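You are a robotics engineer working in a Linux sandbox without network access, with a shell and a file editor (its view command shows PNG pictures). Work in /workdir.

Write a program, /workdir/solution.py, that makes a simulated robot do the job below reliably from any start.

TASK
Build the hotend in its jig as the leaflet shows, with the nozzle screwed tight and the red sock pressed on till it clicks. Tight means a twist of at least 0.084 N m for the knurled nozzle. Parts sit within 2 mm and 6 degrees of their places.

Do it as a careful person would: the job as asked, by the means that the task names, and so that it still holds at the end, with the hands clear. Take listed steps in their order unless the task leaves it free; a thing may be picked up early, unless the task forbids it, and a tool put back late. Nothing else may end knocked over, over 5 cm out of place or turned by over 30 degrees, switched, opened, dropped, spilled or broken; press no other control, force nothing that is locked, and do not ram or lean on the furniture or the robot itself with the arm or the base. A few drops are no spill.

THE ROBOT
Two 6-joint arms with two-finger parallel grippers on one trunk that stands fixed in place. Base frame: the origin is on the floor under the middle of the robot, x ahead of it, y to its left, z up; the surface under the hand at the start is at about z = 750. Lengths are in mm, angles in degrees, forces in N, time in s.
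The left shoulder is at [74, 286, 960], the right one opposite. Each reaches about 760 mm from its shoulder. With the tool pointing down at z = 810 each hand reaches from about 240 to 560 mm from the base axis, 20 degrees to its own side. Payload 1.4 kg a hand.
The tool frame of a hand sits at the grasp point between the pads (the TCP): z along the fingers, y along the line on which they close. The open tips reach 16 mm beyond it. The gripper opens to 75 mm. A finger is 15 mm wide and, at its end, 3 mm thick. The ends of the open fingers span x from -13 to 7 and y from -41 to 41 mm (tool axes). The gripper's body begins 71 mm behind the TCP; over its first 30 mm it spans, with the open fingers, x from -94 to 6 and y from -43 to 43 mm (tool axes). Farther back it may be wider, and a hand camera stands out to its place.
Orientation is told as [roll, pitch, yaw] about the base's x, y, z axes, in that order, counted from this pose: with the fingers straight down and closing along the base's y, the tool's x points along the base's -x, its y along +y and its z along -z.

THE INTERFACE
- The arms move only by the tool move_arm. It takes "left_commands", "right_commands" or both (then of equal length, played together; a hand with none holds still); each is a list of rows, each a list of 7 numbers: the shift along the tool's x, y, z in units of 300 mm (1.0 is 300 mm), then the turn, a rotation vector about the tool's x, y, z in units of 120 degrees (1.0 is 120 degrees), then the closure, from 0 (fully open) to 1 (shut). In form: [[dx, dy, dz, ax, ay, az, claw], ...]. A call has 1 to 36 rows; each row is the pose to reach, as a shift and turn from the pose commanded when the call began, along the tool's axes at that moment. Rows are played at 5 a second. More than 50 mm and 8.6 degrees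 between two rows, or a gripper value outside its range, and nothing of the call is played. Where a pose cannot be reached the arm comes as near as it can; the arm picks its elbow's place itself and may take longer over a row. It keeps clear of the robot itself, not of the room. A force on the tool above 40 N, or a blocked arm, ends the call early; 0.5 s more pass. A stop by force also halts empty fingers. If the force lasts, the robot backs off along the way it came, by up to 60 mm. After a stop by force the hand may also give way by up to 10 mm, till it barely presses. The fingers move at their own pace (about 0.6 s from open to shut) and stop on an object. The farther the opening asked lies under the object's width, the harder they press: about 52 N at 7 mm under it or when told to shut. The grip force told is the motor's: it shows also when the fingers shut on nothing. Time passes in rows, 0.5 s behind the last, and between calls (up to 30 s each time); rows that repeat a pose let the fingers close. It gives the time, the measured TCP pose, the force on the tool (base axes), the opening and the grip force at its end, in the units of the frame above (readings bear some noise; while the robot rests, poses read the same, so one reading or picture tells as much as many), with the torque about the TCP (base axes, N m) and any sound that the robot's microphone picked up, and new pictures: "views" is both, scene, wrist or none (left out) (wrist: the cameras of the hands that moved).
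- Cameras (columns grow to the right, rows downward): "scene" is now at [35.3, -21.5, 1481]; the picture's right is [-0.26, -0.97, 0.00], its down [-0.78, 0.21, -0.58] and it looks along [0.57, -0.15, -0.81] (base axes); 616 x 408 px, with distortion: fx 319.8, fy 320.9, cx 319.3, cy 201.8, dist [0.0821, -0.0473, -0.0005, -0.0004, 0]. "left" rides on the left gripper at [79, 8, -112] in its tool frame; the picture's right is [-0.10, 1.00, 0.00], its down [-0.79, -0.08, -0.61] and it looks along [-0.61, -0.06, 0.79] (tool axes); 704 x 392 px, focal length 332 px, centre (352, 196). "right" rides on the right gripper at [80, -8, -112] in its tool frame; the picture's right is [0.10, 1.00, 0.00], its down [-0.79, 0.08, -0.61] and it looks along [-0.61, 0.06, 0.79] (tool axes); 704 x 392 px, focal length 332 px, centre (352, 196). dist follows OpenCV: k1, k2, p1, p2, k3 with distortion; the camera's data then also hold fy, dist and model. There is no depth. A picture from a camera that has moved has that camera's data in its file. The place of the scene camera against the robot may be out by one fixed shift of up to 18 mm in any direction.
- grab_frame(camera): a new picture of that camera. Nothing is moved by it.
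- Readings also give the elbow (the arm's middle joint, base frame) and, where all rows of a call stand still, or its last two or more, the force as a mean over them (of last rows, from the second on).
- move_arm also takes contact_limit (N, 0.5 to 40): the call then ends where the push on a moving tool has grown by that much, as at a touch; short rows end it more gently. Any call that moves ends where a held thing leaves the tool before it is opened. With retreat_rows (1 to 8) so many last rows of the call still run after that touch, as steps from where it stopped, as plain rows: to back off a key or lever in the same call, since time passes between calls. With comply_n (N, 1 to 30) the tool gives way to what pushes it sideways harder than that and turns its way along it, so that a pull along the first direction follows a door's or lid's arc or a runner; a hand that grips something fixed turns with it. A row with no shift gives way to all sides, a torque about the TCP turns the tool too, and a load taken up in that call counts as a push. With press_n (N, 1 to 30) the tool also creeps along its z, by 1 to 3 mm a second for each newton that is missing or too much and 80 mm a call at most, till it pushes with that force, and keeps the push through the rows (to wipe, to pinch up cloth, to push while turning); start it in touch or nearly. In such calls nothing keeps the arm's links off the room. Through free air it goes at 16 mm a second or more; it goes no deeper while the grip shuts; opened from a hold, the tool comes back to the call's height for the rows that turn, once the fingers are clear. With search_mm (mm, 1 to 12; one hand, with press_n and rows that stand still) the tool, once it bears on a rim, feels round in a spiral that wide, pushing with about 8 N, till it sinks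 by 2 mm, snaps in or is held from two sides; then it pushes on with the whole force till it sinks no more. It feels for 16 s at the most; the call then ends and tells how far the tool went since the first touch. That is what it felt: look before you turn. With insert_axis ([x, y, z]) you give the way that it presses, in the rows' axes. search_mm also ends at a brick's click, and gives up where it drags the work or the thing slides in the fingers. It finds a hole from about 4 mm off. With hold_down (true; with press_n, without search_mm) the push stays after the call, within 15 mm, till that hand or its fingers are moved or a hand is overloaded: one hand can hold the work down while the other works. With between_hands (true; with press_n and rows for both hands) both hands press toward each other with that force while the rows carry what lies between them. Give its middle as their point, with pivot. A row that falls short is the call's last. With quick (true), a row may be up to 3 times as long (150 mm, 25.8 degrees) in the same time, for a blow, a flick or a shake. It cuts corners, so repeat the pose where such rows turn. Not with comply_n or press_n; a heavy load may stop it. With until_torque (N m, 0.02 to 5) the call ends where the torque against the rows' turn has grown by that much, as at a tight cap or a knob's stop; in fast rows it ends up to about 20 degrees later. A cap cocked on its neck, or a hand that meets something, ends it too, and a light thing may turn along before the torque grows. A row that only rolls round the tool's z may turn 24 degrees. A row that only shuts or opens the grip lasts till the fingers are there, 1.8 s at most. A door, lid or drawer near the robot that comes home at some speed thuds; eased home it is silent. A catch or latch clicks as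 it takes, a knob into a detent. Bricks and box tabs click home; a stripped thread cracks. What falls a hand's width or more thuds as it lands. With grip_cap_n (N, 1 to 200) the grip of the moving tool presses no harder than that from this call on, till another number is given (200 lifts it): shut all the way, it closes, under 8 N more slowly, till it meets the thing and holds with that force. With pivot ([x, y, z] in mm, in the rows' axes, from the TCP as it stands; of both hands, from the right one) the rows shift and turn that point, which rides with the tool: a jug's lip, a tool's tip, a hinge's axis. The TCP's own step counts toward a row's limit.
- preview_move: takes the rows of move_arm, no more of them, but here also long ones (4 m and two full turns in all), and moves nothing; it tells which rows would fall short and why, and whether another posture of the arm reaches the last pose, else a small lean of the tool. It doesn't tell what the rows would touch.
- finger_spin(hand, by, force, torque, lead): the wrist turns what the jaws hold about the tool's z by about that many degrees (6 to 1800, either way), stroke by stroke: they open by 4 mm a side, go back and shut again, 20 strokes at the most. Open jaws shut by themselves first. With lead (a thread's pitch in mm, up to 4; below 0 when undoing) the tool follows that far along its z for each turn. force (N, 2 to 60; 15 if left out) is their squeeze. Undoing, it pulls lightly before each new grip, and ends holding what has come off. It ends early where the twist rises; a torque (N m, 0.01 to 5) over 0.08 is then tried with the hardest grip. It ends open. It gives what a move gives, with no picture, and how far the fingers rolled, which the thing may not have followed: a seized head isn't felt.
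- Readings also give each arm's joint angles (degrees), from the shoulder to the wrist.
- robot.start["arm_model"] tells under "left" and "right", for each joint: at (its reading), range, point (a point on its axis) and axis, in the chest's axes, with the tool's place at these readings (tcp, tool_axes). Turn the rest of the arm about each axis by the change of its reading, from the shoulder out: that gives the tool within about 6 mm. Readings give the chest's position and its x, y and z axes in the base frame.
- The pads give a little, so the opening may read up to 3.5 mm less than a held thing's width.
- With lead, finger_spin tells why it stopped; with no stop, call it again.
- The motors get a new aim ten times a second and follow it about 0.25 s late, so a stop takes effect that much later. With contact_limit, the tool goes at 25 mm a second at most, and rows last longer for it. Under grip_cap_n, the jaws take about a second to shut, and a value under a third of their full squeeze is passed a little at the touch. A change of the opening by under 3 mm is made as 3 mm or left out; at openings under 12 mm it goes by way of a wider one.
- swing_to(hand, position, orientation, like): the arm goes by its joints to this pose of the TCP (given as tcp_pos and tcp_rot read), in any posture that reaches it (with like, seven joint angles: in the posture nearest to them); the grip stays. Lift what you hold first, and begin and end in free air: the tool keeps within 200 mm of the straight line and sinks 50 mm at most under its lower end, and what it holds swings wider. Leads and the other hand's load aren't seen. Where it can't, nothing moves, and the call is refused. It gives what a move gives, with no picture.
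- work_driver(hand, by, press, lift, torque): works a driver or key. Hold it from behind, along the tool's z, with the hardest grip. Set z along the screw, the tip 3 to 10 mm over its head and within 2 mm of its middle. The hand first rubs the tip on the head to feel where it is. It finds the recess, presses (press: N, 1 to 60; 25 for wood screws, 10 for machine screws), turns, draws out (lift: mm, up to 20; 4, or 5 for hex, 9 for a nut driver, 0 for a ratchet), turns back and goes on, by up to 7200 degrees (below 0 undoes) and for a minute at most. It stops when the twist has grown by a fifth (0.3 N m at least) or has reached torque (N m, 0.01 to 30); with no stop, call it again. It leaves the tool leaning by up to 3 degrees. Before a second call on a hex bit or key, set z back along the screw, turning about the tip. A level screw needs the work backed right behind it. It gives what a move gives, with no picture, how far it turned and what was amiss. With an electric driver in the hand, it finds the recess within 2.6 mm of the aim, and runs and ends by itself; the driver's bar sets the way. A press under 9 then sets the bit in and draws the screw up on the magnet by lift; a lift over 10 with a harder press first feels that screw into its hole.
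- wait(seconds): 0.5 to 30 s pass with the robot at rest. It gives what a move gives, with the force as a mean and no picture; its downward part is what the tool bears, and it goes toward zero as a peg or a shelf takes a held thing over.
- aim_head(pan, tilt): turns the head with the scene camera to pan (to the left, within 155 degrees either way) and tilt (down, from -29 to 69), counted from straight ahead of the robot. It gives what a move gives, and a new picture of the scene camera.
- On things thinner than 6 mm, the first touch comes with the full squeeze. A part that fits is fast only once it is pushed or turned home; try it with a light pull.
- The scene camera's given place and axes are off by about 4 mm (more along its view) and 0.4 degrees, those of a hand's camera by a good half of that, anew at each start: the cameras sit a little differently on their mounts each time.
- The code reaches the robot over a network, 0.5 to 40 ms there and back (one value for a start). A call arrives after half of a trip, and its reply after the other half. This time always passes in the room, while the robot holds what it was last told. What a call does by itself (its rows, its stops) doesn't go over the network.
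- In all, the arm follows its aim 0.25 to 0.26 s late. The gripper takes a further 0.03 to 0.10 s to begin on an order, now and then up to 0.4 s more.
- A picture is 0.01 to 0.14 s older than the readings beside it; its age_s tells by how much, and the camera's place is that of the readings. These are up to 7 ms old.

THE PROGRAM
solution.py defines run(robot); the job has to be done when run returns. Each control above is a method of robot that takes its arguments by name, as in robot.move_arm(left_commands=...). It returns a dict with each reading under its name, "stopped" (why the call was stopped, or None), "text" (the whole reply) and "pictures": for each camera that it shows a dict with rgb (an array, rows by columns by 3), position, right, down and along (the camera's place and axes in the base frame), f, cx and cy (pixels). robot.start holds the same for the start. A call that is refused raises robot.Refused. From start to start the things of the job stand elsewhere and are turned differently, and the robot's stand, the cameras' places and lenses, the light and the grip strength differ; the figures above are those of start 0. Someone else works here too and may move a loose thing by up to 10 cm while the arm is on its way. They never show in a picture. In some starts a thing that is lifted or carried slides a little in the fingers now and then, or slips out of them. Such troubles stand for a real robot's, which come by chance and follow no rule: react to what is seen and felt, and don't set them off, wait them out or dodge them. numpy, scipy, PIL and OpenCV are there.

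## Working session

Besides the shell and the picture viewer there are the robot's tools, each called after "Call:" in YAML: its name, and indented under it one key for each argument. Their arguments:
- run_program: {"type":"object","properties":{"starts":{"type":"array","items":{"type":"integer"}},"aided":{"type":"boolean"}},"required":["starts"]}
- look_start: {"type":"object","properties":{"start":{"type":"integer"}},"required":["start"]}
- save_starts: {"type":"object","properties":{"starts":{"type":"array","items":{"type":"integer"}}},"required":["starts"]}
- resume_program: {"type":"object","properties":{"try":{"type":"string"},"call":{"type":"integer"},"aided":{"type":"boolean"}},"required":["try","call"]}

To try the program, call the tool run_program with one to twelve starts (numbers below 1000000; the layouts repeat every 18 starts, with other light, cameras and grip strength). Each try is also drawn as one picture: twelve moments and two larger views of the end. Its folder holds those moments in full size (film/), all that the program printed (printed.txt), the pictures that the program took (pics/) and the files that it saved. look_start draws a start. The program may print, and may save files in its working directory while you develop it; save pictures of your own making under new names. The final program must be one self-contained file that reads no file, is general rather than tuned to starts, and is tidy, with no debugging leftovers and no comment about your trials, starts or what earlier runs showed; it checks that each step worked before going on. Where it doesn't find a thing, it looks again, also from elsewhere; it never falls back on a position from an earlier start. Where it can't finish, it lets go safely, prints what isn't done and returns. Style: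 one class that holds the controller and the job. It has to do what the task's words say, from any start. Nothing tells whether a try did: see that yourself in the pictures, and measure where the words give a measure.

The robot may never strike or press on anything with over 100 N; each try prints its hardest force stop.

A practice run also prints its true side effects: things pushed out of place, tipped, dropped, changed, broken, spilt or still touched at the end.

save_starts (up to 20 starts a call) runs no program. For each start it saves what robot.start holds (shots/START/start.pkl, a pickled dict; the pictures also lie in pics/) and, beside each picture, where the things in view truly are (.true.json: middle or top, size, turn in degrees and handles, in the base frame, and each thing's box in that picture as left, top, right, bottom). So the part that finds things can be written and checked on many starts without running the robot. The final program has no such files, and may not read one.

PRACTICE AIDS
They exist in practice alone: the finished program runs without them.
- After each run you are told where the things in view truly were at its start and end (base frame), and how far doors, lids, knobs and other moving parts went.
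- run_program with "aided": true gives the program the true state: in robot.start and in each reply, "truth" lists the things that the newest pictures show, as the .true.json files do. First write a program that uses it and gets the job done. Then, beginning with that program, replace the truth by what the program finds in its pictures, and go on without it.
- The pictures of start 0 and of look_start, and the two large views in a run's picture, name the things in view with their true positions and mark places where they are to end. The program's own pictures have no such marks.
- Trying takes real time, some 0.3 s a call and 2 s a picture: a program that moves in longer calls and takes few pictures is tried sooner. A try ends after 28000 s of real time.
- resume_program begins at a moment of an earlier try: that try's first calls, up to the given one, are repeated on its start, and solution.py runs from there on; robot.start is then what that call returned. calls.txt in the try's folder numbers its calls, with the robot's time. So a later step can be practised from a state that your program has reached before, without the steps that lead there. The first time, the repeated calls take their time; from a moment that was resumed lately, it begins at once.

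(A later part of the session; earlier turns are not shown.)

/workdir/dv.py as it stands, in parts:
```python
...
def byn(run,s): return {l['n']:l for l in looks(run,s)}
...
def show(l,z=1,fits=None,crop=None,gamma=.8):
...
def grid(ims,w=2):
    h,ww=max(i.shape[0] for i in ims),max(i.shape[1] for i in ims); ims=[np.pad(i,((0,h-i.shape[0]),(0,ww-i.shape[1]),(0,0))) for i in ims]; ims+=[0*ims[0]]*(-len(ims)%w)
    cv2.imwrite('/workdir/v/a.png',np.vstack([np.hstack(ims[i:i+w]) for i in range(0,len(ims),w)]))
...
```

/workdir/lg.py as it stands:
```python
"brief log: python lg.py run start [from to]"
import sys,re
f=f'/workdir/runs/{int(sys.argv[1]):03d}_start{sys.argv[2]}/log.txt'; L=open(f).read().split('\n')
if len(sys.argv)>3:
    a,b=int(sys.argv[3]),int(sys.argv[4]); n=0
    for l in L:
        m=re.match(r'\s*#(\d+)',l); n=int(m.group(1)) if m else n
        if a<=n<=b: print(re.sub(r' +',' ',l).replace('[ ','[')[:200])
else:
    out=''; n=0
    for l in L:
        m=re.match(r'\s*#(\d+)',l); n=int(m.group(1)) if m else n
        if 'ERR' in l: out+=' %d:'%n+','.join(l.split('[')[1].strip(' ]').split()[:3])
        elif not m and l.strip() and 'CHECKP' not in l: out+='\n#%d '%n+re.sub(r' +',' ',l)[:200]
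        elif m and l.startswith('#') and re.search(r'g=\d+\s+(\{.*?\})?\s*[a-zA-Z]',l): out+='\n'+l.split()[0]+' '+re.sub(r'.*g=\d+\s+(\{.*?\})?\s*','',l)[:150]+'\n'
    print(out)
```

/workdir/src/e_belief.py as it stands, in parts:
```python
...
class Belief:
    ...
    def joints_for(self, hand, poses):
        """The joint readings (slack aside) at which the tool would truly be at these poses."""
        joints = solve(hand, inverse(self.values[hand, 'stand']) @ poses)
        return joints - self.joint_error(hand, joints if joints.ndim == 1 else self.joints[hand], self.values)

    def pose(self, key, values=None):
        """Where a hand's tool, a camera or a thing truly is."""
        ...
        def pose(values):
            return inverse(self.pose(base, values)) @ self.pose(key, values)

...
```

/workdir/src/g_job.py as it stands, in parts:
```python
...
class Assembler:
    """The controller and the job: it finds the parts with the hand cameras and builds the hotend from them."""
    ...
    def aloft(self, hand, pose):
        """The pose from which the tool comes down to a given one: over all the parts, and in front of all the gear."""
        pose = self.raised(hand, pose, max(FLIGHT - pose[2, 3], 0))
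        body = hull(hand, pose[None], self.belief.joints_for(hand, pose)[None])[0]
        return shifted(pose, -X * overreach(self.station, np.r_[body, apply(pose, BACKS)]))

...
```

```bash
cd /workdir && cat devjob.py solution.py dv.py ed.py
```

```text
"dev subclass: logging, truth"
import sys; sys.path.insert(0,'/workdir/src')
from g_job import *
import g_job,pickle,copy,time,traceback
np.set_printoptions(precision=1,suppress=True,linewidth=200)
NAMES={'hotend jig':'jig','hotend tray':'tray','finned cooler':'cooler','fan shroud':'shroud','small fan':'fan','insulator ring':'ring','heater core':'core','knurled nozzle':'nozzle','silicone sock':'sock'}
def d6(v): return np.r_[v[:3],np.degrees(v[3:])]
def slim(b):
    b=copy.deepcopy(b); b.covariance=b.covariance.astype(np.float32); return b
class Spy:
    def __init__(s,robot,job):
        s.r,s.job,s.n=robot,job,0; s.start=robot.start; s.Refused=robot.Refused
    def __getattr__(s,name):
        def call(**kw):
            s.n+=1; r=getattr(s.r,name)(**kw); s.job.called(name,kw,r); return r
        return call
class Stop(BaseException): pass
class Dev(Assembler):
    until=None
    def __init__(s,robot):
        s.out=open('log.txt','w'); s.looks_log=[]; s.truth={}; s.t0=time.time(); s.pending=None; s.setbacks=0
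        s.take(robot.start); Assembler.__init__(s,Spy(robot,s)); g_job.print=s.printed
    def printed(s,text): s.say('PRINT',text)
    def say(s,*a): print(*a,file=s.out,flush=True)
    def take(s,r):
        for t in r.get('truth',[]):
            if t['name'] in NAMES: s.truth[NAMES[t['name']]]=t
    def called(s,name,kw,r):
        s.take(r); s.lastr=r
        if r.get('time',0)>s.max_time: raise Stop
        hand=kw.get('hand') or ('left' if 'left_commands' in kw else 'right' if 'right_commands' in kw else None)
        if hand and 'time' in r: s.pending=(name,hand,{k:v for k,v in kw.items() if k not in('hand','views','position','orientation','like') and 'commands' not in k})
    def note(s,r):
        Assembler.note(s,r)
        if s.pending:
            name,h,kw=s.pending; s.pending=None; T=s.belief.pose(h)
            extra=[l for l in r['text'].split('\n') if l.strip() and not l.startswith(('time','left_','right_','chest','head pan')) and 'joints allow' not in l and 'stop' not in l]
            s.say(f"#{s.robot.n} t={r['time']:.0f} {name[:5]} {h[0]} {T[:3,3]} ypr={Rotation.from_matrix(T[:3,:3]@DOWN).as_euler('ZYX',degrees=True).round()} F={np.round(r.get(h+'_mean force',r[h+'_force'])).astype(int)} tz={r[h+'_torque'][2]} w={r[h+'_width']} g={r[h+'_finger_force']:.0f}",kw or '',r['stopped'] or '',*extra)
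    def look(s):
        v=Assembler.look(s); hand=s.hand; v.n=s.robot.n; p={k:x for k,x in s.lastr['pictures'][hand].items() if k!='rgb'}
        s.looks_log.append(dict(n=v.n,hand=hand,pic=p,white=s.white[hand],width=s.width(hand),belief=slim(s.belief),trust=dict(s.trust),truth=dict(s.truth),seen=[NAMES.get(t['name']) for t in s.lastr.get('truth',[])],fits=[]))
        return v
    def vs(s,name):
        t=s.truth.get(name); T=s.belief.pose(name)
        if not t: return f'at {s.centre(name)}'
        c=apply(T,Z*SHAPES[name].corners[:,2].max()/2)
        return f"vs truth {c-t['centre']} yaw {np.degrees(np.arctan2(T[1,0],T[0,0])):.0f}/{t['yaw']:.0f} tilt {np.degrees(np.arccos(min(1,T[2,2]))):.0f}/{t['tilt']}"
    def track(s,view,name,*a):
        before=s.belief.pose(name); sc=Assembler.track(s,view,name,*a); T=s.belief.pose(name)
        if sc is not None:
            s.looks_log[-1]['fits'].append((name,sc,s.belief.relative(name,view.camera)[0]))
            s.say(f'   #{view.n} {name} {sc:.2f} moved {d6(offset(T,before))}',s.vs(name))
        return sc
    def seek(s,view,name,places=None):
        t=time.process_time(); was=s.trust[name]; r=Assembler.seek(s,view,name,places)
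        if r: s.say(f'   #{view.n} SEEK {name} {s.trust[name]:.2f} beat {was:.2f} {time.process_time()-t:.0f}s',s.vs(name)); s.looks_log[-1]['fits'].append((name,s.trust[name],s.belief.relative(name,view.camera)[0]))
        else: s.say(f'   #{view.n} noseek {name} {time.process_time()-t:.0f}s')
        return r
    def plan(s,name):
        t=time.process_time(); r=Assembler.plan(s,name); e=lambda T:Rotation.from_matrix(T[:3,:3]@DOWN).as_euler('ZYX',degrees=True).round()
        s.say('PLAN',name,r[0],np.array(s.total),f'w{r[1].width}+{r[1].gap}',e(r[2]),e(r[3]),'' if r[4] is None else f'STAGE {r[4][:3,3]}',f'{time.process_time()-t:.0f}s'); return r
    def stroke(s):
        r=Assembler.stroke(s); s.say('STROKE',r[0],r[1],r[2][0],r[2][-1]); return r
    def follow(s,hand,poses,*a,**k):
        Assembler.follow(s,hand,poses,*a,**k); n=s.held()
        if n and sys._getframe(1).f_code.co_name=='insert': s.err(n)
    def confirm(s,name):
        try: Assembler.confirm(s,name)
        finally:
            t,j=s.truth.get(name),s.truth.get('jig')
            if t and j: s.say('SEATED',name,s.belief.parents[name],'est',(inverse(s.seat_of(name))@s.belief.pose(name))[:3,3],'true',turn(Z,-j['yaw'])@(np.array(t['centre'])-[*j['centre'][:2],0]),t['foot_top_z'][0],'tilt',t['tilt'],'yaw',(t['yaw']-j['yaw']+180)%360-180)
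    def advance(s):
        step=s.held() or s.undone()[0]; s.checkpoint(str(s.robot.n)); s.say('STEP',step,'held' if s.held() else '',s.unchecked and 'check '+s.unchecked or '',f'#{s.robot.n}')
        if s.until and s.until(s): raise Stop
        Assembler.advance(s)
    def attempt(s,*a):
        ok=Assembler.attempt(s,*a); s.setbacks+=not ok
        if s.setbacks>s.max_setbacks: raise Stop
        return ok
    max_setbacks=7; max_time=1900
    def save(s):
        pickle.dump(s.looks_log,open('looks.pkl','wb')); print('calls',s.robot.n,'real %.0f cpu %.0f'%(time.time()-s.t0,time.process_time()),'setbacks',s.setbacks,'left',s.undone())
    def guard(s,f):
        try: f()
        except Stop: pass
        except Exception: s.say(traceback.format_exc()); print(traceback.format_exc()[-400:])
        s.save()
    def err(s,name):
        seat=s.seat_of(name); T=inverse(seat)@s.belief.pose(name); R=seat[:3,:3]; st=360/PARTS[name].ways; e=np.r_[R@T[:3,3],np.degrees(R@T[:3,2])[:2],(np.degrees(np.arctan2(T[1,0],T[0,0]))+st/2)%st-st/2]; s.say('      ERR',name,e); return e
    def checkpoint(s,tag,**kw):
        pickle.dump(({k:v for k,v in s.__dict__.items() if k not in('robot','out','looks_log','lastr','until')},s.robot.n,kw),open(f'cp_{tag}.pkl','wb'))
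    @classmethod
    def restore(c,robot,path):
        s=c.__new__(c); d,n,s.kw=pickle.load(open(path,'rb')); s.__dict__.update(d); s.robot=Spy(robot,s); s.robot.n=n; s.out=open('log.txt','w'); s.looks_log=[]; s.t0=time.time(); s.take(robot.start); s.setbacks=0; g_job.print=s.printed; return s
    def carry_on(s):
        while s.undone():
            if not s.attempt(s.advance): s.attempt(s.back_off)
        for h in SIDES: s.park(h)
import sys; sys.path.insert(0,'/workdir')
from devjob import *
def run(robot):
    j=Dev(robot)
    def main():
        j.carry_on()
    j.guard(main)
"dev helpers"
import sys; sys.path.insert(0,'/workdir/src')
from g_job import *
import pickle,time,glob,copy
np.set_printoptions(precision=2,suppress=True,linewidth=200)
def d6(v): return np.r_[v[:3],np.degrees(v[3:])]
def looks(run,s):
    d=glob.glob(f'/workdir/runs/{int(run):03d}_start{s}')[0]; L=pickle.load(open(d+'/looks.pkl','rb'))
    F=sorted([f for f in glob.glob(d+'/pics/*.png') if '/000_' not in f and 'scene' not in f],key=lambda f:int(f.split('/')[-1].split('_')[0]))
    for l,f in zip(L[::-1],F[::-1]): l['file']=f
    for l in L:
        if 'belief' in l and not hasattr(l['belief'],'flex'): l['belief'].flex=dict.fromkeys(SIDES,np.zeros(6))
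    return L
def byn(run,s): return {l['n']:l for l in looks(run,s)}
def view(l):
    v=View({**l['pic'],'rgb':cv2.imread(l['file'])[:,:,::-1]},l['white']); v.hand=l['hand']; v.camera=(v.hand,'camera'); v.fingers=fingers(l['width']); return v
COL=dict(tray=(255,255,0),jig=(0,255,255),cooler=(255,0,255),shroud=(0,255,0),fan=(0,128,255),ring=(0,0,255),core=(255,128,0),nozzle=(255,255,255),sock=(0,255,255))
def show(l,z=1,fits=None,crop=None,gamma=.8):
    v=view(l); im=cv2.resize((255*(v.rgb[:,:,::-1]/255.)**gamma).astype(np.uint8),None,fx=z,fy=z,interpolation=cv2.INTER_CUBIC); T=[]
    for name,sc,P in {f[0]:f for f in (l['fits'] if fits is None else fits)}.values():
        U=(v.trace(v.outline(SHAPES[name],P,[],400),P)[1]+.5)*z
        for u in U: cv2.circle(im,(int(u[0]),int(u[1])),0,COL[name])
        if len(U): T.append((f'{name[:3]}{sc:.2f}',U.mean(0),COL[name]))
    im=np.ascontiguousarray(im[::-1,::-1])
    for t,u,c in T: cv2.putText(im,t,(int(im.shape[1]-u[0])+8,int(im.shape[0]-u[1]-12)),0,.4,c,1)
    if crop: im=np.ascontiguousarray(im[int(crop[1]*z):int(crop[3]*z),int(crop[0]*z):int(crop[2]*z)])
    cv2.putText(im,str(l['n']),(3,14),0,0.5,(0,255,255),1); return im
def grid(ims,w=2):
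    h,ww=max(i.shape[0] for i in ims),max(i.shape[1] for i in ims); ims=[np.pad(i,((0,h-i.shape[0]),(0,ww-i.shape[1]),(0,0))) for i in ims]; ims+=[0*ims[0]]*(-len(ims)%w)
    cv2.imwrite('/workdir/v/a.png',np.vstack([np.hstack(ims[i:i+w]) for i in range(0,len(ims),w)]))
if __name__=='__main__':
    L=byn(sys.argv[1],sys.argv[2]); N=[int(a) for a in sys.argv[3:] if a.isdigit()]
    if '-z' in sys.argv: grid([show(L[n],2,crop=(232,110,472,330)) for n in N],3)
    else: grid([show(L[n]) for n in N])
import re
def sub(f,a,b):
    s=open(f).read(); assert s.count(a)==1,(f,a,s.count(a)); open(f,'w').write(s.replace(a,b))
def between(f,a,b,new):
    s=open(f).read(); i=s.index(a); j=s.index(b,i) if b else len(s); open(f,'w').write(s[:i]+new+s[j:])
J,P,S,B,D='src/g_job.py','src/f_plan.py','src/e_search.py','src/e_belief.py','devjob.py'
```

```bash
cd /workdir && python3 lg.py 33 64 | cut -c1-260 | head -70; python3 lg.py 33 71 | cut -c1-260 | tail -42
```

```text
#0 STEP cooler #0
#30 STEP cooler #30
#39 PLAN cooler right [12.8 2.3 2.6 3.8] w28+6 [ 96. -48. -1.] [-70. 50. 0.] STAGE [320. -40. 750.] 3s
#52 STEP cooler held #52
#52 PLAN cooler right [10.5 0. 2.5 3.8] w28+6 [ 95. -47. 1.] [-70. 49. 1.] STAGE [320. -40. 750.] 3s
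#53 stopped in row 4 (right hand): the held thing left the tool; the commanded pose is now the measured one

#53 PRINT Setback: the cooler slipped out of the fingers
#56 STEP cooler #56
#60 STEP cooler #60
#67 PLAN cooler right [12.8 1. 3.8 3.8] w28+6 [ 84. -43. -1.] [-70. 55. -0.] STAGE [320. -40. 750.] 3s
#79 STEP cooler held #79
#79 PLAN cooler right [10.2 0. 2.3 3.8] w28+6 [ 83. -42. -0.] [-70. 46. -1.] STAGE [320. -40. 750.] 3s
#80 stopped in row 5 (right hand): the held thing left the tool; the commanded pose is now the measured one heard: thud

#80 PRINT Setback: the arm was stopped: stopped in row 5 (right hand): the held thing left the tool; the commanded pose is now the measured one
#81 PRINT Setback: the cooler slipped out of the fingers
#81 STEP cooler #81
#104 STEP cooler #104
#112 PRINT Setback: no grasp of the cooler is in reach
#115 STEP cooler #115
#144 PRINT Setback: the cooler is not where it seemed to be
#147 STEP cooler #147
#172 STEP cooler #172
#199 PRINT Setback: the cooler is not where it seemed to be
#202 STEP cooler #202
#228 STEP cooler #228
#240 PRINT Setback: no grasp of the cooler is in reach
#243 STEP cooler #243
#250 PRINT Setback: no grasp of the cooler is in reach
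#151 STEP cooler held #151
#151 PLAN cooler right [3.8 0. 0.8 0. ] w28+12 [ 31. -15. -0.] [ 93. -15. 0.] 0s 160:-0.5,-1.1,8.3 161:-0.7,-0.4,3.8 162:-1.3,-0.4,0.8
#166 STEP shroud check cooler #166
#171 SEATED cooler jig est [0. 0. 0.] true [ 0.4 8. 790. ] 766.0 tilt 0 yaw 0.0
#171 STEP shroud #171
#180 PLAN shroud left [7.1 1. 3. 0. ] w37+12 [ 0. -45. -0.] [-86. -45. 0.] 0s
#195 STEP shroud held #195
#195 PLAN shroud left [6.1 0. 3.1 0. ] w37+12 [ 1. -45. -0.] [-87. -44. -0.] 0s 208:-1.,-1.1,29.1 209:-0.2,0.1,27.9 210:-0.4,0.6,19.1 211:0.1,0.1,13.8 212:0.2,0.9,8.6 213:-0.9,-0.2,3.7 214:-0.2,0.3,0.2
#218 STEP fan check shroud #218
#224 SEATED shroud cooler est [0. 0. 0.] true [ 0.1 1. 795. ] 781.0 tilt 0 yaw 1.0
#224 STEP fan #224
#237 PLAN fan left [5.4 0.9 1.5 0. ] w30+12 [ -1. -43. 2.] [-86. -40. 0.] 0s
#249 STEP fan held #249
#249 PLAN fan left [4.4 0. 1.4 0. ] w30+12 [ 0. -43. 1.] [-86. -40. 0.] 0s 261:-1.,1.5,23.5 262:-0.3,1.1,17.4 263:-1.3,0.6,11.2 264:-0.6,0.6,6.5
#268 STEP ring check fan #268
#274 SEATED fan shroud est [0. 0. 0.] true [ 0.4 -11. 799. ] 784.0 tilt 1 yaw 0.0
#274 STEP ring #274
#282 PLAN ring left [8.2 0.6 0.3 4.4] w18+12 [-102. -5. 1.] [-120. -5. 0.] STAGE [320. 40. 750.] 5s
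#294 STEP ring held #294
#294 PLAN ring left [7.9 0. 0.3 4.6] w18+12 [-102. -6. 1.] [-120. -1. 0.] STAGE [320. 40. 750.] 5s
#303 STEP ring #303
#311 PLAN ring right [4.4 0.3 0.6 0. ] w18+12 [ 72. -20. -1.] [ 54. -20. 0.] 1s
#323 STEP ring held #323
#323 PLAN ring right [4. 0. 0.5 0. ] w18+12 [ 61. -22. 1.] [ 54. -20. 0.] 1s 332:-0.2,-1.,1.4 333:-0.5,-0.3,1. 335:0.4,0.2,1.1
#339 STEP core check ring #339
#344 SEATED ring cooler est [0. 0. 0.] true [ -0.6 8. 815. ] 810.0 tilt 0 yaw 54.0
#344 STEP core #344
#352 PLAN core left [6.1 0.6 1.9 0. ] w20+12 [-21. -34. 2.] [-46. -35. 0.] 1s
#356 PRINT Setback: the core is not where it was
#359 STEP core #359
#366 PLAN core left [6. 0.6 1.9 0. ] w20+12 [-45. -32. 2.] [-46. -35. 0.] 1s
#379 STEP core held #379
#379 PLAN core left [7.1 0. 3.6 0. ] w20+12 [-11. -32. 0.] [-47. -30. 1.] 1s 391:-0.1,1.6,4.8 392:-0.3,-0.7,-0.3
#396 STEP nozzle check core #396
#402 SEATED core ring est [0. 0. 0.] true [ -0.6 8. 824. ] 816.0 tilt 0 yaw -16.0
#402 STEP nozzle #402
#409 PLAN nozzle left [5.2 0.9 1.3 0. ] w12.6+12 [ 33. -43. -1.] [-36. -35. -0.] 1s
#423 STEP nozzle held #423
#423 PLAN nozzle left [4.3 0. 1.3 0. ] w12.6+12 [-57. -35. 4.] [-35. -37. -1.] 1s 435:2.4,-1.6,33.3 440:2.6,-1.1,33.6 445:2.1,-1.7,32.6 450:2.4,0.5,32.6 454:-0.5,-0.6,31.6 455:-1.9,-1.,20.1 456:1.6,0.5,16.3 457:-0.6,0.2,10.6 459:2.5,-1.4,11.4 464:0.6,-0.9,12.2
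#469 STEP screw check nozzle #469
#474 SEATED nozzle None est [-0. 0.2 6. ] true [-12.2 54.7 756. ] 743.0 tilt 82 yaw 98.0
#474 PRINT Setback: the nozzle does not sit in its place
```

```bash
cd /workdir && python3 lg.py 33 63 281 308 | cut -c1-190; python3 dv.py 33 63 288 291 295 299 302 305 -z; ls runs/033_start63 runs/033_start63/film | head -60
```

```text
 #281 core 1.31 moved [-1.1 0.3 -0.5 0. 0.2 -0. ] vs truth [-7.3 11.4 0. ] yaw -13/-151 tilt 25/24
STEP core held #281
PLAN core left [7.3 0. 3.8 0. ] w20+12 [-11. 10. 3.] [-159. 35. -0.] 1s
#282 t=523 move_ l [394.4 324.6 878.8] ypr=[-11. 10. 3.] F=[0 2 -2] tz=0.01 w=19.0 g=22 
#283 t=524 swing l [464.6 165. 879.1] ypr=[-85. 16. 10.] F=[-9 4 -2] tz=0.01 w=18.7 g=21 
#284 t=526 swing l [487.5 -98. 888.4] ypr=[-157. 34. 3.] F=[-6 9 0] tz=0.05 w=18.7 g=22 
#285 t=527 move_ l [485.7 -92. 866.1] ypr=[-160. 34. -1.] F=[-5 7 0] tz=0.0 w=18.7 g=22 
 #286 jig 1.03 moved [0.1 -0.1 -0. -0. -0. 0.2] vs truth [2.4 9.9 0.7] yaw -179/180 tilt 0/0
 #286 shroud 0.68 moved [0.2 -0.2 -0. 0. 0. 0.3] vs truth [2.6 9.7 -0.5] yaw -178/-179 tilt 0/0
 #286 core 1.10 moved [0.9 0.5 0.1 1.4 -3.3 -0.1] vs truth [2.8 10.2 -0.4] yaw -159/59 tilt 4/2
#287 t=530 move_ l [489.5 -96. 842.7] ypr=[-158. 31. 1.] F=[5 -8 0] tz=-0.03 w=19.0 g=22 
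#288 t=531 move_ l [488.2 -91.8 851.1] ypr=[-159. 31. -1.] F=[-5 7 -2] tz=0.04 w=19.0 g=22 
 #289 jig 1.08 moved [0.2 -0.2 -0. 0. -0. 0. ] vs truth [2.6 9.6 0.7] yaw -179/180 tilt 0/0
 #289 shroud 0.72 moved [0.2 -0.1 -0. 0. 0. 0.1] vs truth [3. 9.5 -0.5] yaw -178/-179 tilt 0/0
 #289 core 1.13 moved [0.2 -0.1 -0.3 0.2 -0.1 -0.1] vs truth [4. 9.7 -0.4] yaw -159/60 tilt 1/3
#290 t=534 move_ l [488.5 -91.8 842.4] ypr=[-159. 31. -1.] F=[5 -7 3] tz=-0.02 w=18.7 g=22 
#291 t=535 move_ l [487.6 -92.5 844.8] ypr=[-159. 31. -0.] F=[-1 1 -3] tz=0.01 w=19.0 g=22 
#292 t=536 move_ l [490. -94.5 850.4] ypr=[-158. 31. 1.] F=[-6 10 0] tz=-0.05 w=18.7 g=21 
#293 t=538 move_ l [489.4 -92.8 839.7] ypr=[-158. 31. 0.] F=[-1 1 0] tz=0.01 w=19.0 g=21 
 ERR core [0.2 1.2 0.1 -0.3 -0.2 0.1]
#294 t=539 move_ l [490.9 -93.8 837.7] ypr=[-158. 32. 1.] F=[-2 4 2] tz=0.04 w=19.0 g=21 
 ERR core [2.1 0.2 -1.7 -0.8 -0.1 -0. ]
 #295 jig 1.17 moved [0.1 -0.1 -0. -0. -0. -0.1] vs truth [2.8 9.5 0.7] yaw -179/180 tilt 0/0
 #295 shroud 0.53 moved [-0. 0.1 0. -0. -0. -0.1] vs truth [3.1 9.5 0.5] yaw -178/-180 tilt 0/0
 #295 core 1.07 moved [-0.2 0.1 -0. -0.2 1.2 0. ] vs truth [3.9 10.1 -0.6] yaw -159/60 tilt 0/2
#296 t=542 move_ l [491.7 -93.4 839.5] ypr=[-158. 32. 0.] F=[3 -5 1] tz=0.03 w=19.0 g=21 
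#297 t=543 move_ l [491. -93.1 841.5] ypr=[-158. 32. 0.] F=[-3 5 0] tz=0.0 w=29.9 g=0 
#298 t=545 move_ l [489.6 -90.4 859.1] ypr=[-159. 32. -1.] F=[-3 6 2] tz=0.0 w=29.9 g=1 
STEP nozzle check core #298
 #299 jig 0.88 moved [1.6 -4.5 -0. -0. -0. 0. ] vs truth [4.4 5. 0.7] yaw -179/180 tilt 0/0
 #299 shroud 0.69 moved [0.8 1.4 0. 0.1 0. -0.2] vs truth [5.4 6.3 0.5] yaw -178/180 tilt 0/0
 #299 core 0.95 moved [0.7 1.3 1. -0.9 0.5 -0. ] vs truth [6.1 6.6 1.2] yaw -179/59 tilt 1/0
#300 t=550 move_ l [472.4 -65.4 845.5] ypr=[-165. 30. -12.] F=[2 -4 0] tz=-0.01 w=29.9 g=0 
#301 t=552 swing l [452.4 303.1 943.1] ypr=[-64. 14. 8.] F=[8 -2 1] tz=-0.07 w=29.9 g=0 
#302 t=553 swing l [241.9 420.6 961.4] ypr=[32. 0. 0.] F=[4 2 2] tz=-0.04 w=29.9 g=0 
#303 t=554 swing r [470.5 -68.7 906.5] ypr=[-30. -30. 0.] F=[-8 -6 -3] tz=0.1 w=0.0 g=33 
#304 t=555 move_ r [472.5 -67.8 904.9] ypr=[-30. -30. 0.] F=[-3 -2 0] tz=0.07 w=0.0 g=33 
 #305 shroud 0.82 moved [-1.7 -0.3 0. 0. 0. -0.7] vs truth [4. 6.4 -0.5] yaw -179/180 tilt 0/0
 #305 core -0.71 moved [0. 0. 0. 0. 0. 0.] vs truth [145. 28.5 64.2] yaw -180/-134 tilt 0/90
#306 t=559 swing r [462.1 -100.4 901.4] ypr=[29. -30. 1.] F=[5 2 2] tz=-0.09 w=0.0 g=33 
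#307 t=560 move_ r [461.8 -104.8 902.8] ypr=[30. -30. -0.] F=[3 2 0] tz=-0.06 w=0.0 g=33 
 #308 jig 0.31 moved [0. 1.6 -0. 0. -0. 0.2] vs truth [3.7 7.9 0.7] yaw -179/180 tilt 0/0
 #308 shroud 0.88 moved [-0.3 -0. 0. -0. 0. 0.1] vs truth [3.6 7.9 -0.5] yaw -179/180 tilt 0/0
 #308 core -0.35 moved [0. 0. 0. 0. 0. 0.] vs truth [144.8 30.1 64.2] yaw -179/-134 tilt 0/90
SEATED core None est [0. 0. 0.] true [141. 30. 760.] 746.0 tilt 90 yaw 46.0
PRINT Setback: the core does not sit in its place
runs/033_start63:
calls.txt
cp_0.pkl
cp_107.pkl
cp_129.pkl
cp_135.pkl
cp_158.pkl
cp_176.pkl
cp_182.pkl
cp_203.pkl
cp_212.pkl
cp_236.pkl
cp_253.pkl
cp_258.pkl
cp_281.pkl
cp_298.pkl
cp_30.pkl
cp_310.pkl
cp_318.pkl
cp_329.pkl
cp_351.pkl
cp_368.pkl
cp_375.pkl
cp_394.pkl
cp_409.pkl
cp_417.pkl
cp_440.pkl
cp_449.pkl
cp_473.pkl
cp_493.pkl
cp_500.pkl
cp_520.pkl
cp_53.pkl
cp_566.pkl
cp_641.pkl
cp_649.pkl
cp_727.pkl
cp_731.pkl
cp_78.pkl
cp_806.pkl
cp_84.pkl
film
film.png
log.txt
looks.pkl
pics
printed.txt
solution.py

runs/033_start63/film:
00_0s.png
01_63s.png
02_133s.png
03_189s.png
04_277s.png
05_390s.png
06_534s.png
07_748s.png
08_1034s.png
09_1225s.pngTraceback (most recent call last):
  File "/workdir/dv.py", line 33, in <module>
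    if '-z' in sys.argv: grid([show(L[n],2,crop=(232,110,472,330)) for n in N],3)
                                    ~^^^
KeyError: 288
```

```bash
cd /workdir && export OPENBLAS_NUM_THREADS=1 && cat > t_cp.py <<'E'
from dv import *
import devjob
def load(run,start,n):
    d,_,_=pickle.load(open(f'/workdir/runs/{run:03d}_start{start}/cp_{n}.pkl','rb')); j=Assembler.__new__(Assembler); j.__dict__.update(d); return j
def ypr(T): return Rotation.from_matrix(T[:3,:3]@DOWN).as_euler('ZYX',degrees=True).round()
E
python3 - <<'E'
from t_cp import *
j=load(33,63,298); h='left'
here=j.belief.pose(h); print(here[:3,3],ypr(here),np.degrees(j.belief.joints[h]))
a=j.aloft(h,here); print(a[:3,3],np.degrees(j.belief.joints_for(h,a)), j.station)
E
grep -n "^30[0-2]\|^ *30[0-2]" runs/033_start63/calls.txt | cut -c1-300; python3 dv.py 33 63 295 299 305 308
```

```text
[489.7 -90.5 859.2] [-159.   32.   -1.] [  55.5   76.1   20.4   72.6  118.8 -105.4]
[489.7 -90.5 880. ] [  55.4   76.8   14.4   77.9  118.8 -105.5] [473.4 162.1 755. ]
300:300 550.3 s move_arm
301:301 551.6 s swing_to
302:302 552.9 s swing_to
```

View /workdir/v/a.png

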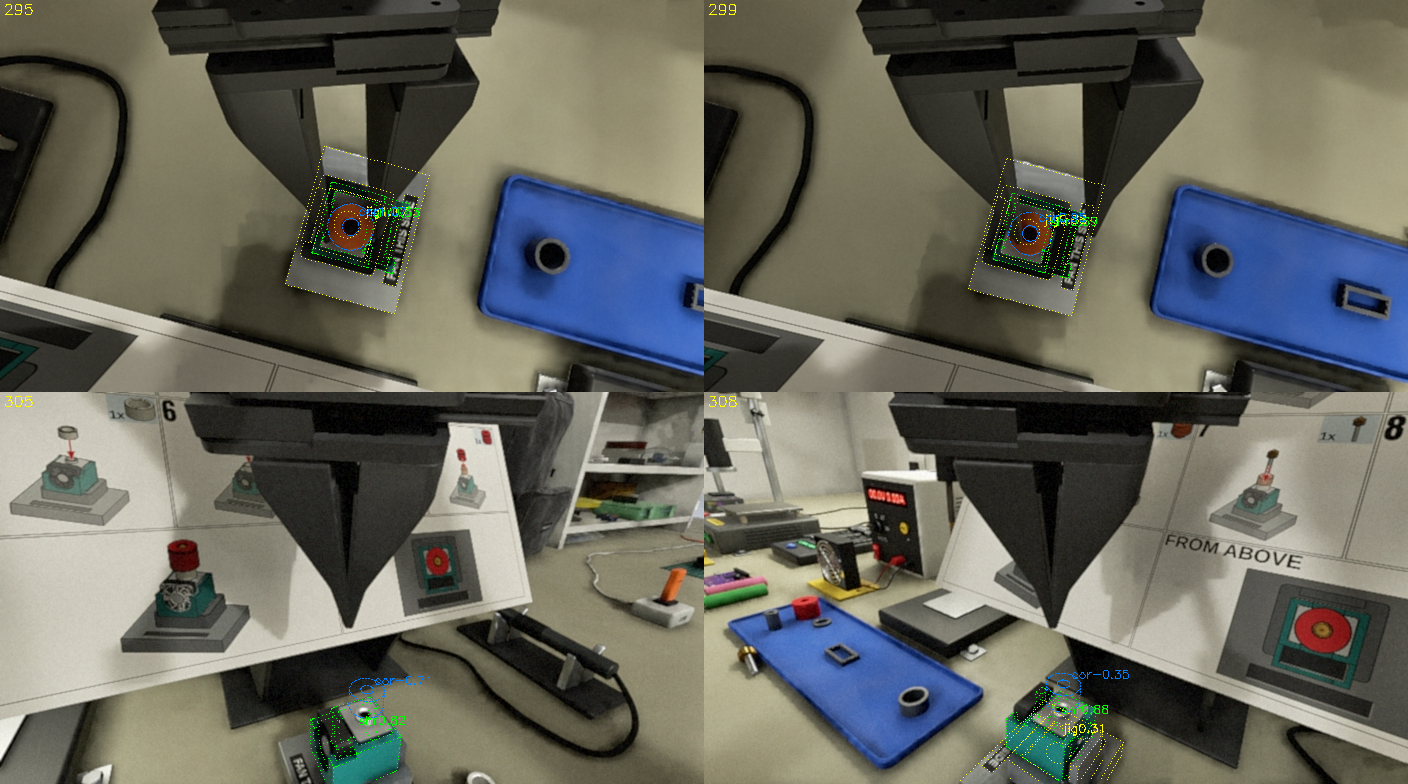

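```bash
cd /workdir && python3 lg.py 33 64 44 54 | cut -c1-170; python3 lg.py 33 64 76 113 | grep -v "jig\|tray\|noseek\|move_\|swing" | cut -c1-170;  python3 -c "
import pickle;s=pickle.load(open('/workdir/shots/0/start.pkl','rb'));print(s['arm_model']['left']['range'])"; python3 lg.py 33 71 | cut -c1-260 | sed -n '/#474 PRINT/,$p'
```

```text
 #44 cooler 0.61 moved [-0.3 0.5 -0. -0.2 0.5 -0.4] vs truth [3. 9.1 0.1] yaw 5/4 tilt 98/98
#45 t=127 move_ r [457.5 51.4 786.3] ypr=[95. -47. 0.] F=[-5 -2 1] tz=-0.01 w=33.9 g=0 
#46 t=128 move_ r [459.4 51.7 786.9] ypr=[95. -48. 0.] F=[-3 -2 1] tz=0.03 w=33.9 g=0 
 #47 cooler 0.56 moved [0. 0.2 -0.1 -0.2 0.1 0.1] vs truth [3.1 9.3 0.1] yaw 5/4 tilt 97/98
#48 t=130 move_ r [459.4 50.3 769.3] ypr=[95. -47. -0.] F=[1 -1 3] tz=-0.02 w=33.9 g=0 
#49 t=132 move_ r [458.1 49.8 767.2] ypr=[95. -47. 0.] F=[-2 -1 2] tz=0.06 w=27.8 g=25 {'grip_cap_n': 25} 
#50 t=132 move_ r [458.1 49.8 767.3] ypr=[95. -47. 0.] F=[1 0 -1] tz=0.01 w=27.8 g=25 
#51 t=134 move_ r [457.2 49.4 793.6] ypr=[95. -47. 1.] F=[1 1 -3] tz=0.06 w=27.8 g=25 
 #52 cooler 0.57 moved [0.2 0.3 -0.1 -0.7 -0.3 -0.4] vs truth [3. 10.1 1.8] yaw 5/3 tilt 97/98
STEP cooler held #52
PLAN cooler right [10.5 0. 2.5 3.8] w28+6 [95. -47. 1.] [-70. 49. 1.] STAGE [320. -40. 750.] 3s
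#53 t=141 move_ r [444.1 36.5 869.5] ypr=[95. -47. 0.] F=[0 0 0] tz=-0.01 w=0.0 g=27 stopped in row 4 (right hand): the held thing left the tool; the commanded pose is no
PRINT Setback: the cooler slipped out of the fingers
#54 t=142 move_ r [444.1 36.5 869.5] ypr=[95. -47. 0.] F=[0 0 0] tz=0.01 w=0.0 g=28 
 #79 cooler 0.54 moved [-0.2 0.7 -6. -9.2 1.2 0.3] vs truth [3.4 9.8 -1.2] yaw -7/-7 tilt 88/98
STEP cooler held #79
PLAN cooler right [10.2 0. 2.3 3.8] w28+6 [83. -42. -0.] [-70. 46. -1.] STAGE [320. -40. 750.] 3s
PRINT Setback: the arm was stopped: stopped in row 5 (right hand): the held thing left the tool; the commanded pose is now the measured one
PRINT Setback: the cooler slipped out of the fingers
STEP cooler #81
 #85 fan 1.20 moved [0. 0. 0. -0. -0. -0.] vs truth [5.4 11.1 0.1] yaw -89/-90 tilt 2/1
 #85 ring 1.20 moved [-0. 0. -0. 0. 0.1 0.1] vs truth [4. 10.9 -0.3] yaw 1/-90 tilt 3/0
 #85 nozzle 0.97 moved [-0.1 0.1 -0.1 -0. 0.3 0. ] vs truth [2. 10.9 -0.6] yaw 44/-105 tilt 83/82
 #88 shroud 1.11 moved [-0.1 0. 0.1 -0.1 -0. -0.1] vs truth [6.6 10.8 1.2] yaw -89/-90 tilt 1/0
 #88 fan 0.80 moved [-0.1 0.1 0. -0.1 -0.1 -0.1] vs truth [5.3 11.3 0.1] yaw -89/-90 tilt 2/1
 #91 sock 1.25 moved [0. -0. -0. -0.1 0.1 0.2] vs truth [2.1 12.5 -0.4] yaw 1/-81 tilt 1/0
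 #91 core 1.00 moved [-0. -0. 0. -0.1 0. -0. ] vs truth [3.2 12.3 0.5] yaw -2/-90 tilt 1/0
 #91 fan 1.12 moved [-0. -0. 0. 0. 0. -0.] vs truth [5.3 11.2 0.1] yaw -89/-90 tilt 2/1
 #91 ring 1.28 moved [0.1 -0. -0. -0. -0.1 -0.1] vs truth [4.1 11. -0.3] yaw 1/-90 tilt 3/0
 #91 nozzle 0.93 moved [0.1 0.1 -0.1 0.1 -0.5 -0.2] vs truth [2.2 11.1 -0.6] yaw 42/-105 tilt 83/82
 #94 shroud 1.22 moved [-0.3 0.4 -0. -0.1 0. 0.1] vs truth [5.9 11.7 1.1] yaw -88/-90 tilt 1/0
 #94 sock 1.24 moved [0. -0. -0. 0.1 -0.1 -0.1] vs truth [0.8 13.3 -0.5] yaw 1/-81 tilt 1/0
 #94 core 1.01 moved [-0.1 -0. 0. -0.1 -0. -0.1] vs truth [2. 13.1 0.5] yaw -2/-90 tilt 1/0
 #94 fan 1.27 moved [-0. -0. -0. -0. 0. -0.] vs truth [4.3 12. 0.1] yaw -89/-90 tilt 2/1
 #94 ring 1.61 moved [-0.1 0. 0. 0.1 -0.3 -0.2] vs truth [2.8 11.8 -0.3] yaw 1/-90 tilt 3/0
 #94 nozzle 0.82 moved [-0.3 -0.2 -0. 0. 0.7 0.2] vs truth [0.6 11.5 -0.6] yaw 46/-105 tilt 83/82
 #99 shroud 0.70 moved [-0.3 0. -0. 0.3 0. 0. ] vs truth [5.4 11.5 1.2] yaw -88/-90 tilt 1/0
 #99 fan 0.64 moved [0.1 0.1 -0.1 -0.1 0.1 -0.3] vs truth [4.1 11.9 0.1] yaw -89/-90 tilt 2/1
 #99 ring 1.08 moved [-0.1 0. 0.1 0.1 0.1 -0. ] vs truth [2.6 11.7 -0.1] yaw 1/-90 tilt 3/0
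 #104 sock 1.26 moved [-0.1 -0.2 0. -0.1 -0. -0.1] vs truth [0.1 13.4 -0.3] yaw 1/-81 tilt 1/0
 #104 core 0.96 moved [-0.1 0.4 -0.2 -0. -0.1 0.2] vs truth [1.2 13.6 0.4] yaw -1/-90 tilt 1/0
 #104 SEEK cooler -0.03 beat -1.00 10s vs truth [274.2 443.9 5.6] yaw -171/-10 tilt 105/98
 #104 fan 1.02 moved [0.1 0.3 -0.1 0. 0.1 0.3] vs truth [3.4 12.5 -0.1] yaw -89/-90 tilt 1/1
 #104 ring 1.32 moved [0. 0. -0. -0.1 0. -0. ] vs truth [1.8 12.4 -0.3] yaw 1/-90 tilt 3/0
 #104 nozzle 1.11 moved [0.5 0.1 -0.1 0.2 0.5 0.6] vs truth [-0.3 12.3 -0.6] yaw 50/-105 tilt 83/82
STEP cooler #104
 #108 sock 1.33 moved [0.5 -0.4 0.3 -0.2 0. -0.1] vs truth [-0. 13.3 -0.2] yaw 1/-81 tilt 1/0
 #108 core 0.85 moved [0.2 -0.1 -0.2 0. 0.1 -0.3] vs truth [1.6 13.2 0.1] yaw -2/-90 tilt 1/0
 #108 ring 1.42 moved [0.2 -0.3 -0.3 -0. 0.3 0. ] vs truth [2.8 11.6 -0.5] yaw 1/-90 tilt 3/0
 #108 cooler 0.25 moved [-1.3 -15.8 3.3 1.4 0.1 4.6] vs truth [273.8 429.3 9. ] yaw -172/-10 tilt 105/98
 #112 cooler 0.02 moved [-0.3 0.1 0. 0. 0. 0.2] vs truth [273.4 429.5 9.1] yaw -171/-10 tilt 106/98
PRINT Setback: no grasp of the cooler is in reach
[[-148.0, 173.0], [-88.0, 118.0], [0.0, 0.0], [2.0, 175.0], [-88.0, 88.0], [2.0, 178.0], [-118.0, 118.0]]
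#474 PRINT Setback: the nozzle does not sit in its place
```

```bash
cd /workdir && export OPENBLAS_NUM_THREADS=1; python3 - <<'E'
from dv import *
L=byn(33,64); print(sorted(L)[:40])
N=[n for n in sorted(L) if n in range(40,53)]+[n for n in sorted(L) if 104<=n<=112][:2]
grid([show(L[n]) for n in N[-6:]]); print(N)
E
```

```text
[3, 5, 7, 11, 13, 15, 17, 21, 25, 30, 35, 39, 44, 47, 52, 60, 63, 67, 72, 74, 79, 85, 88, 91, 94, 99, 104, 108, 112, 118, 122, 126, 130, 135, 140, 144, 150, 154, 158, 162]
[44, 47, 52, 104, 108]
```

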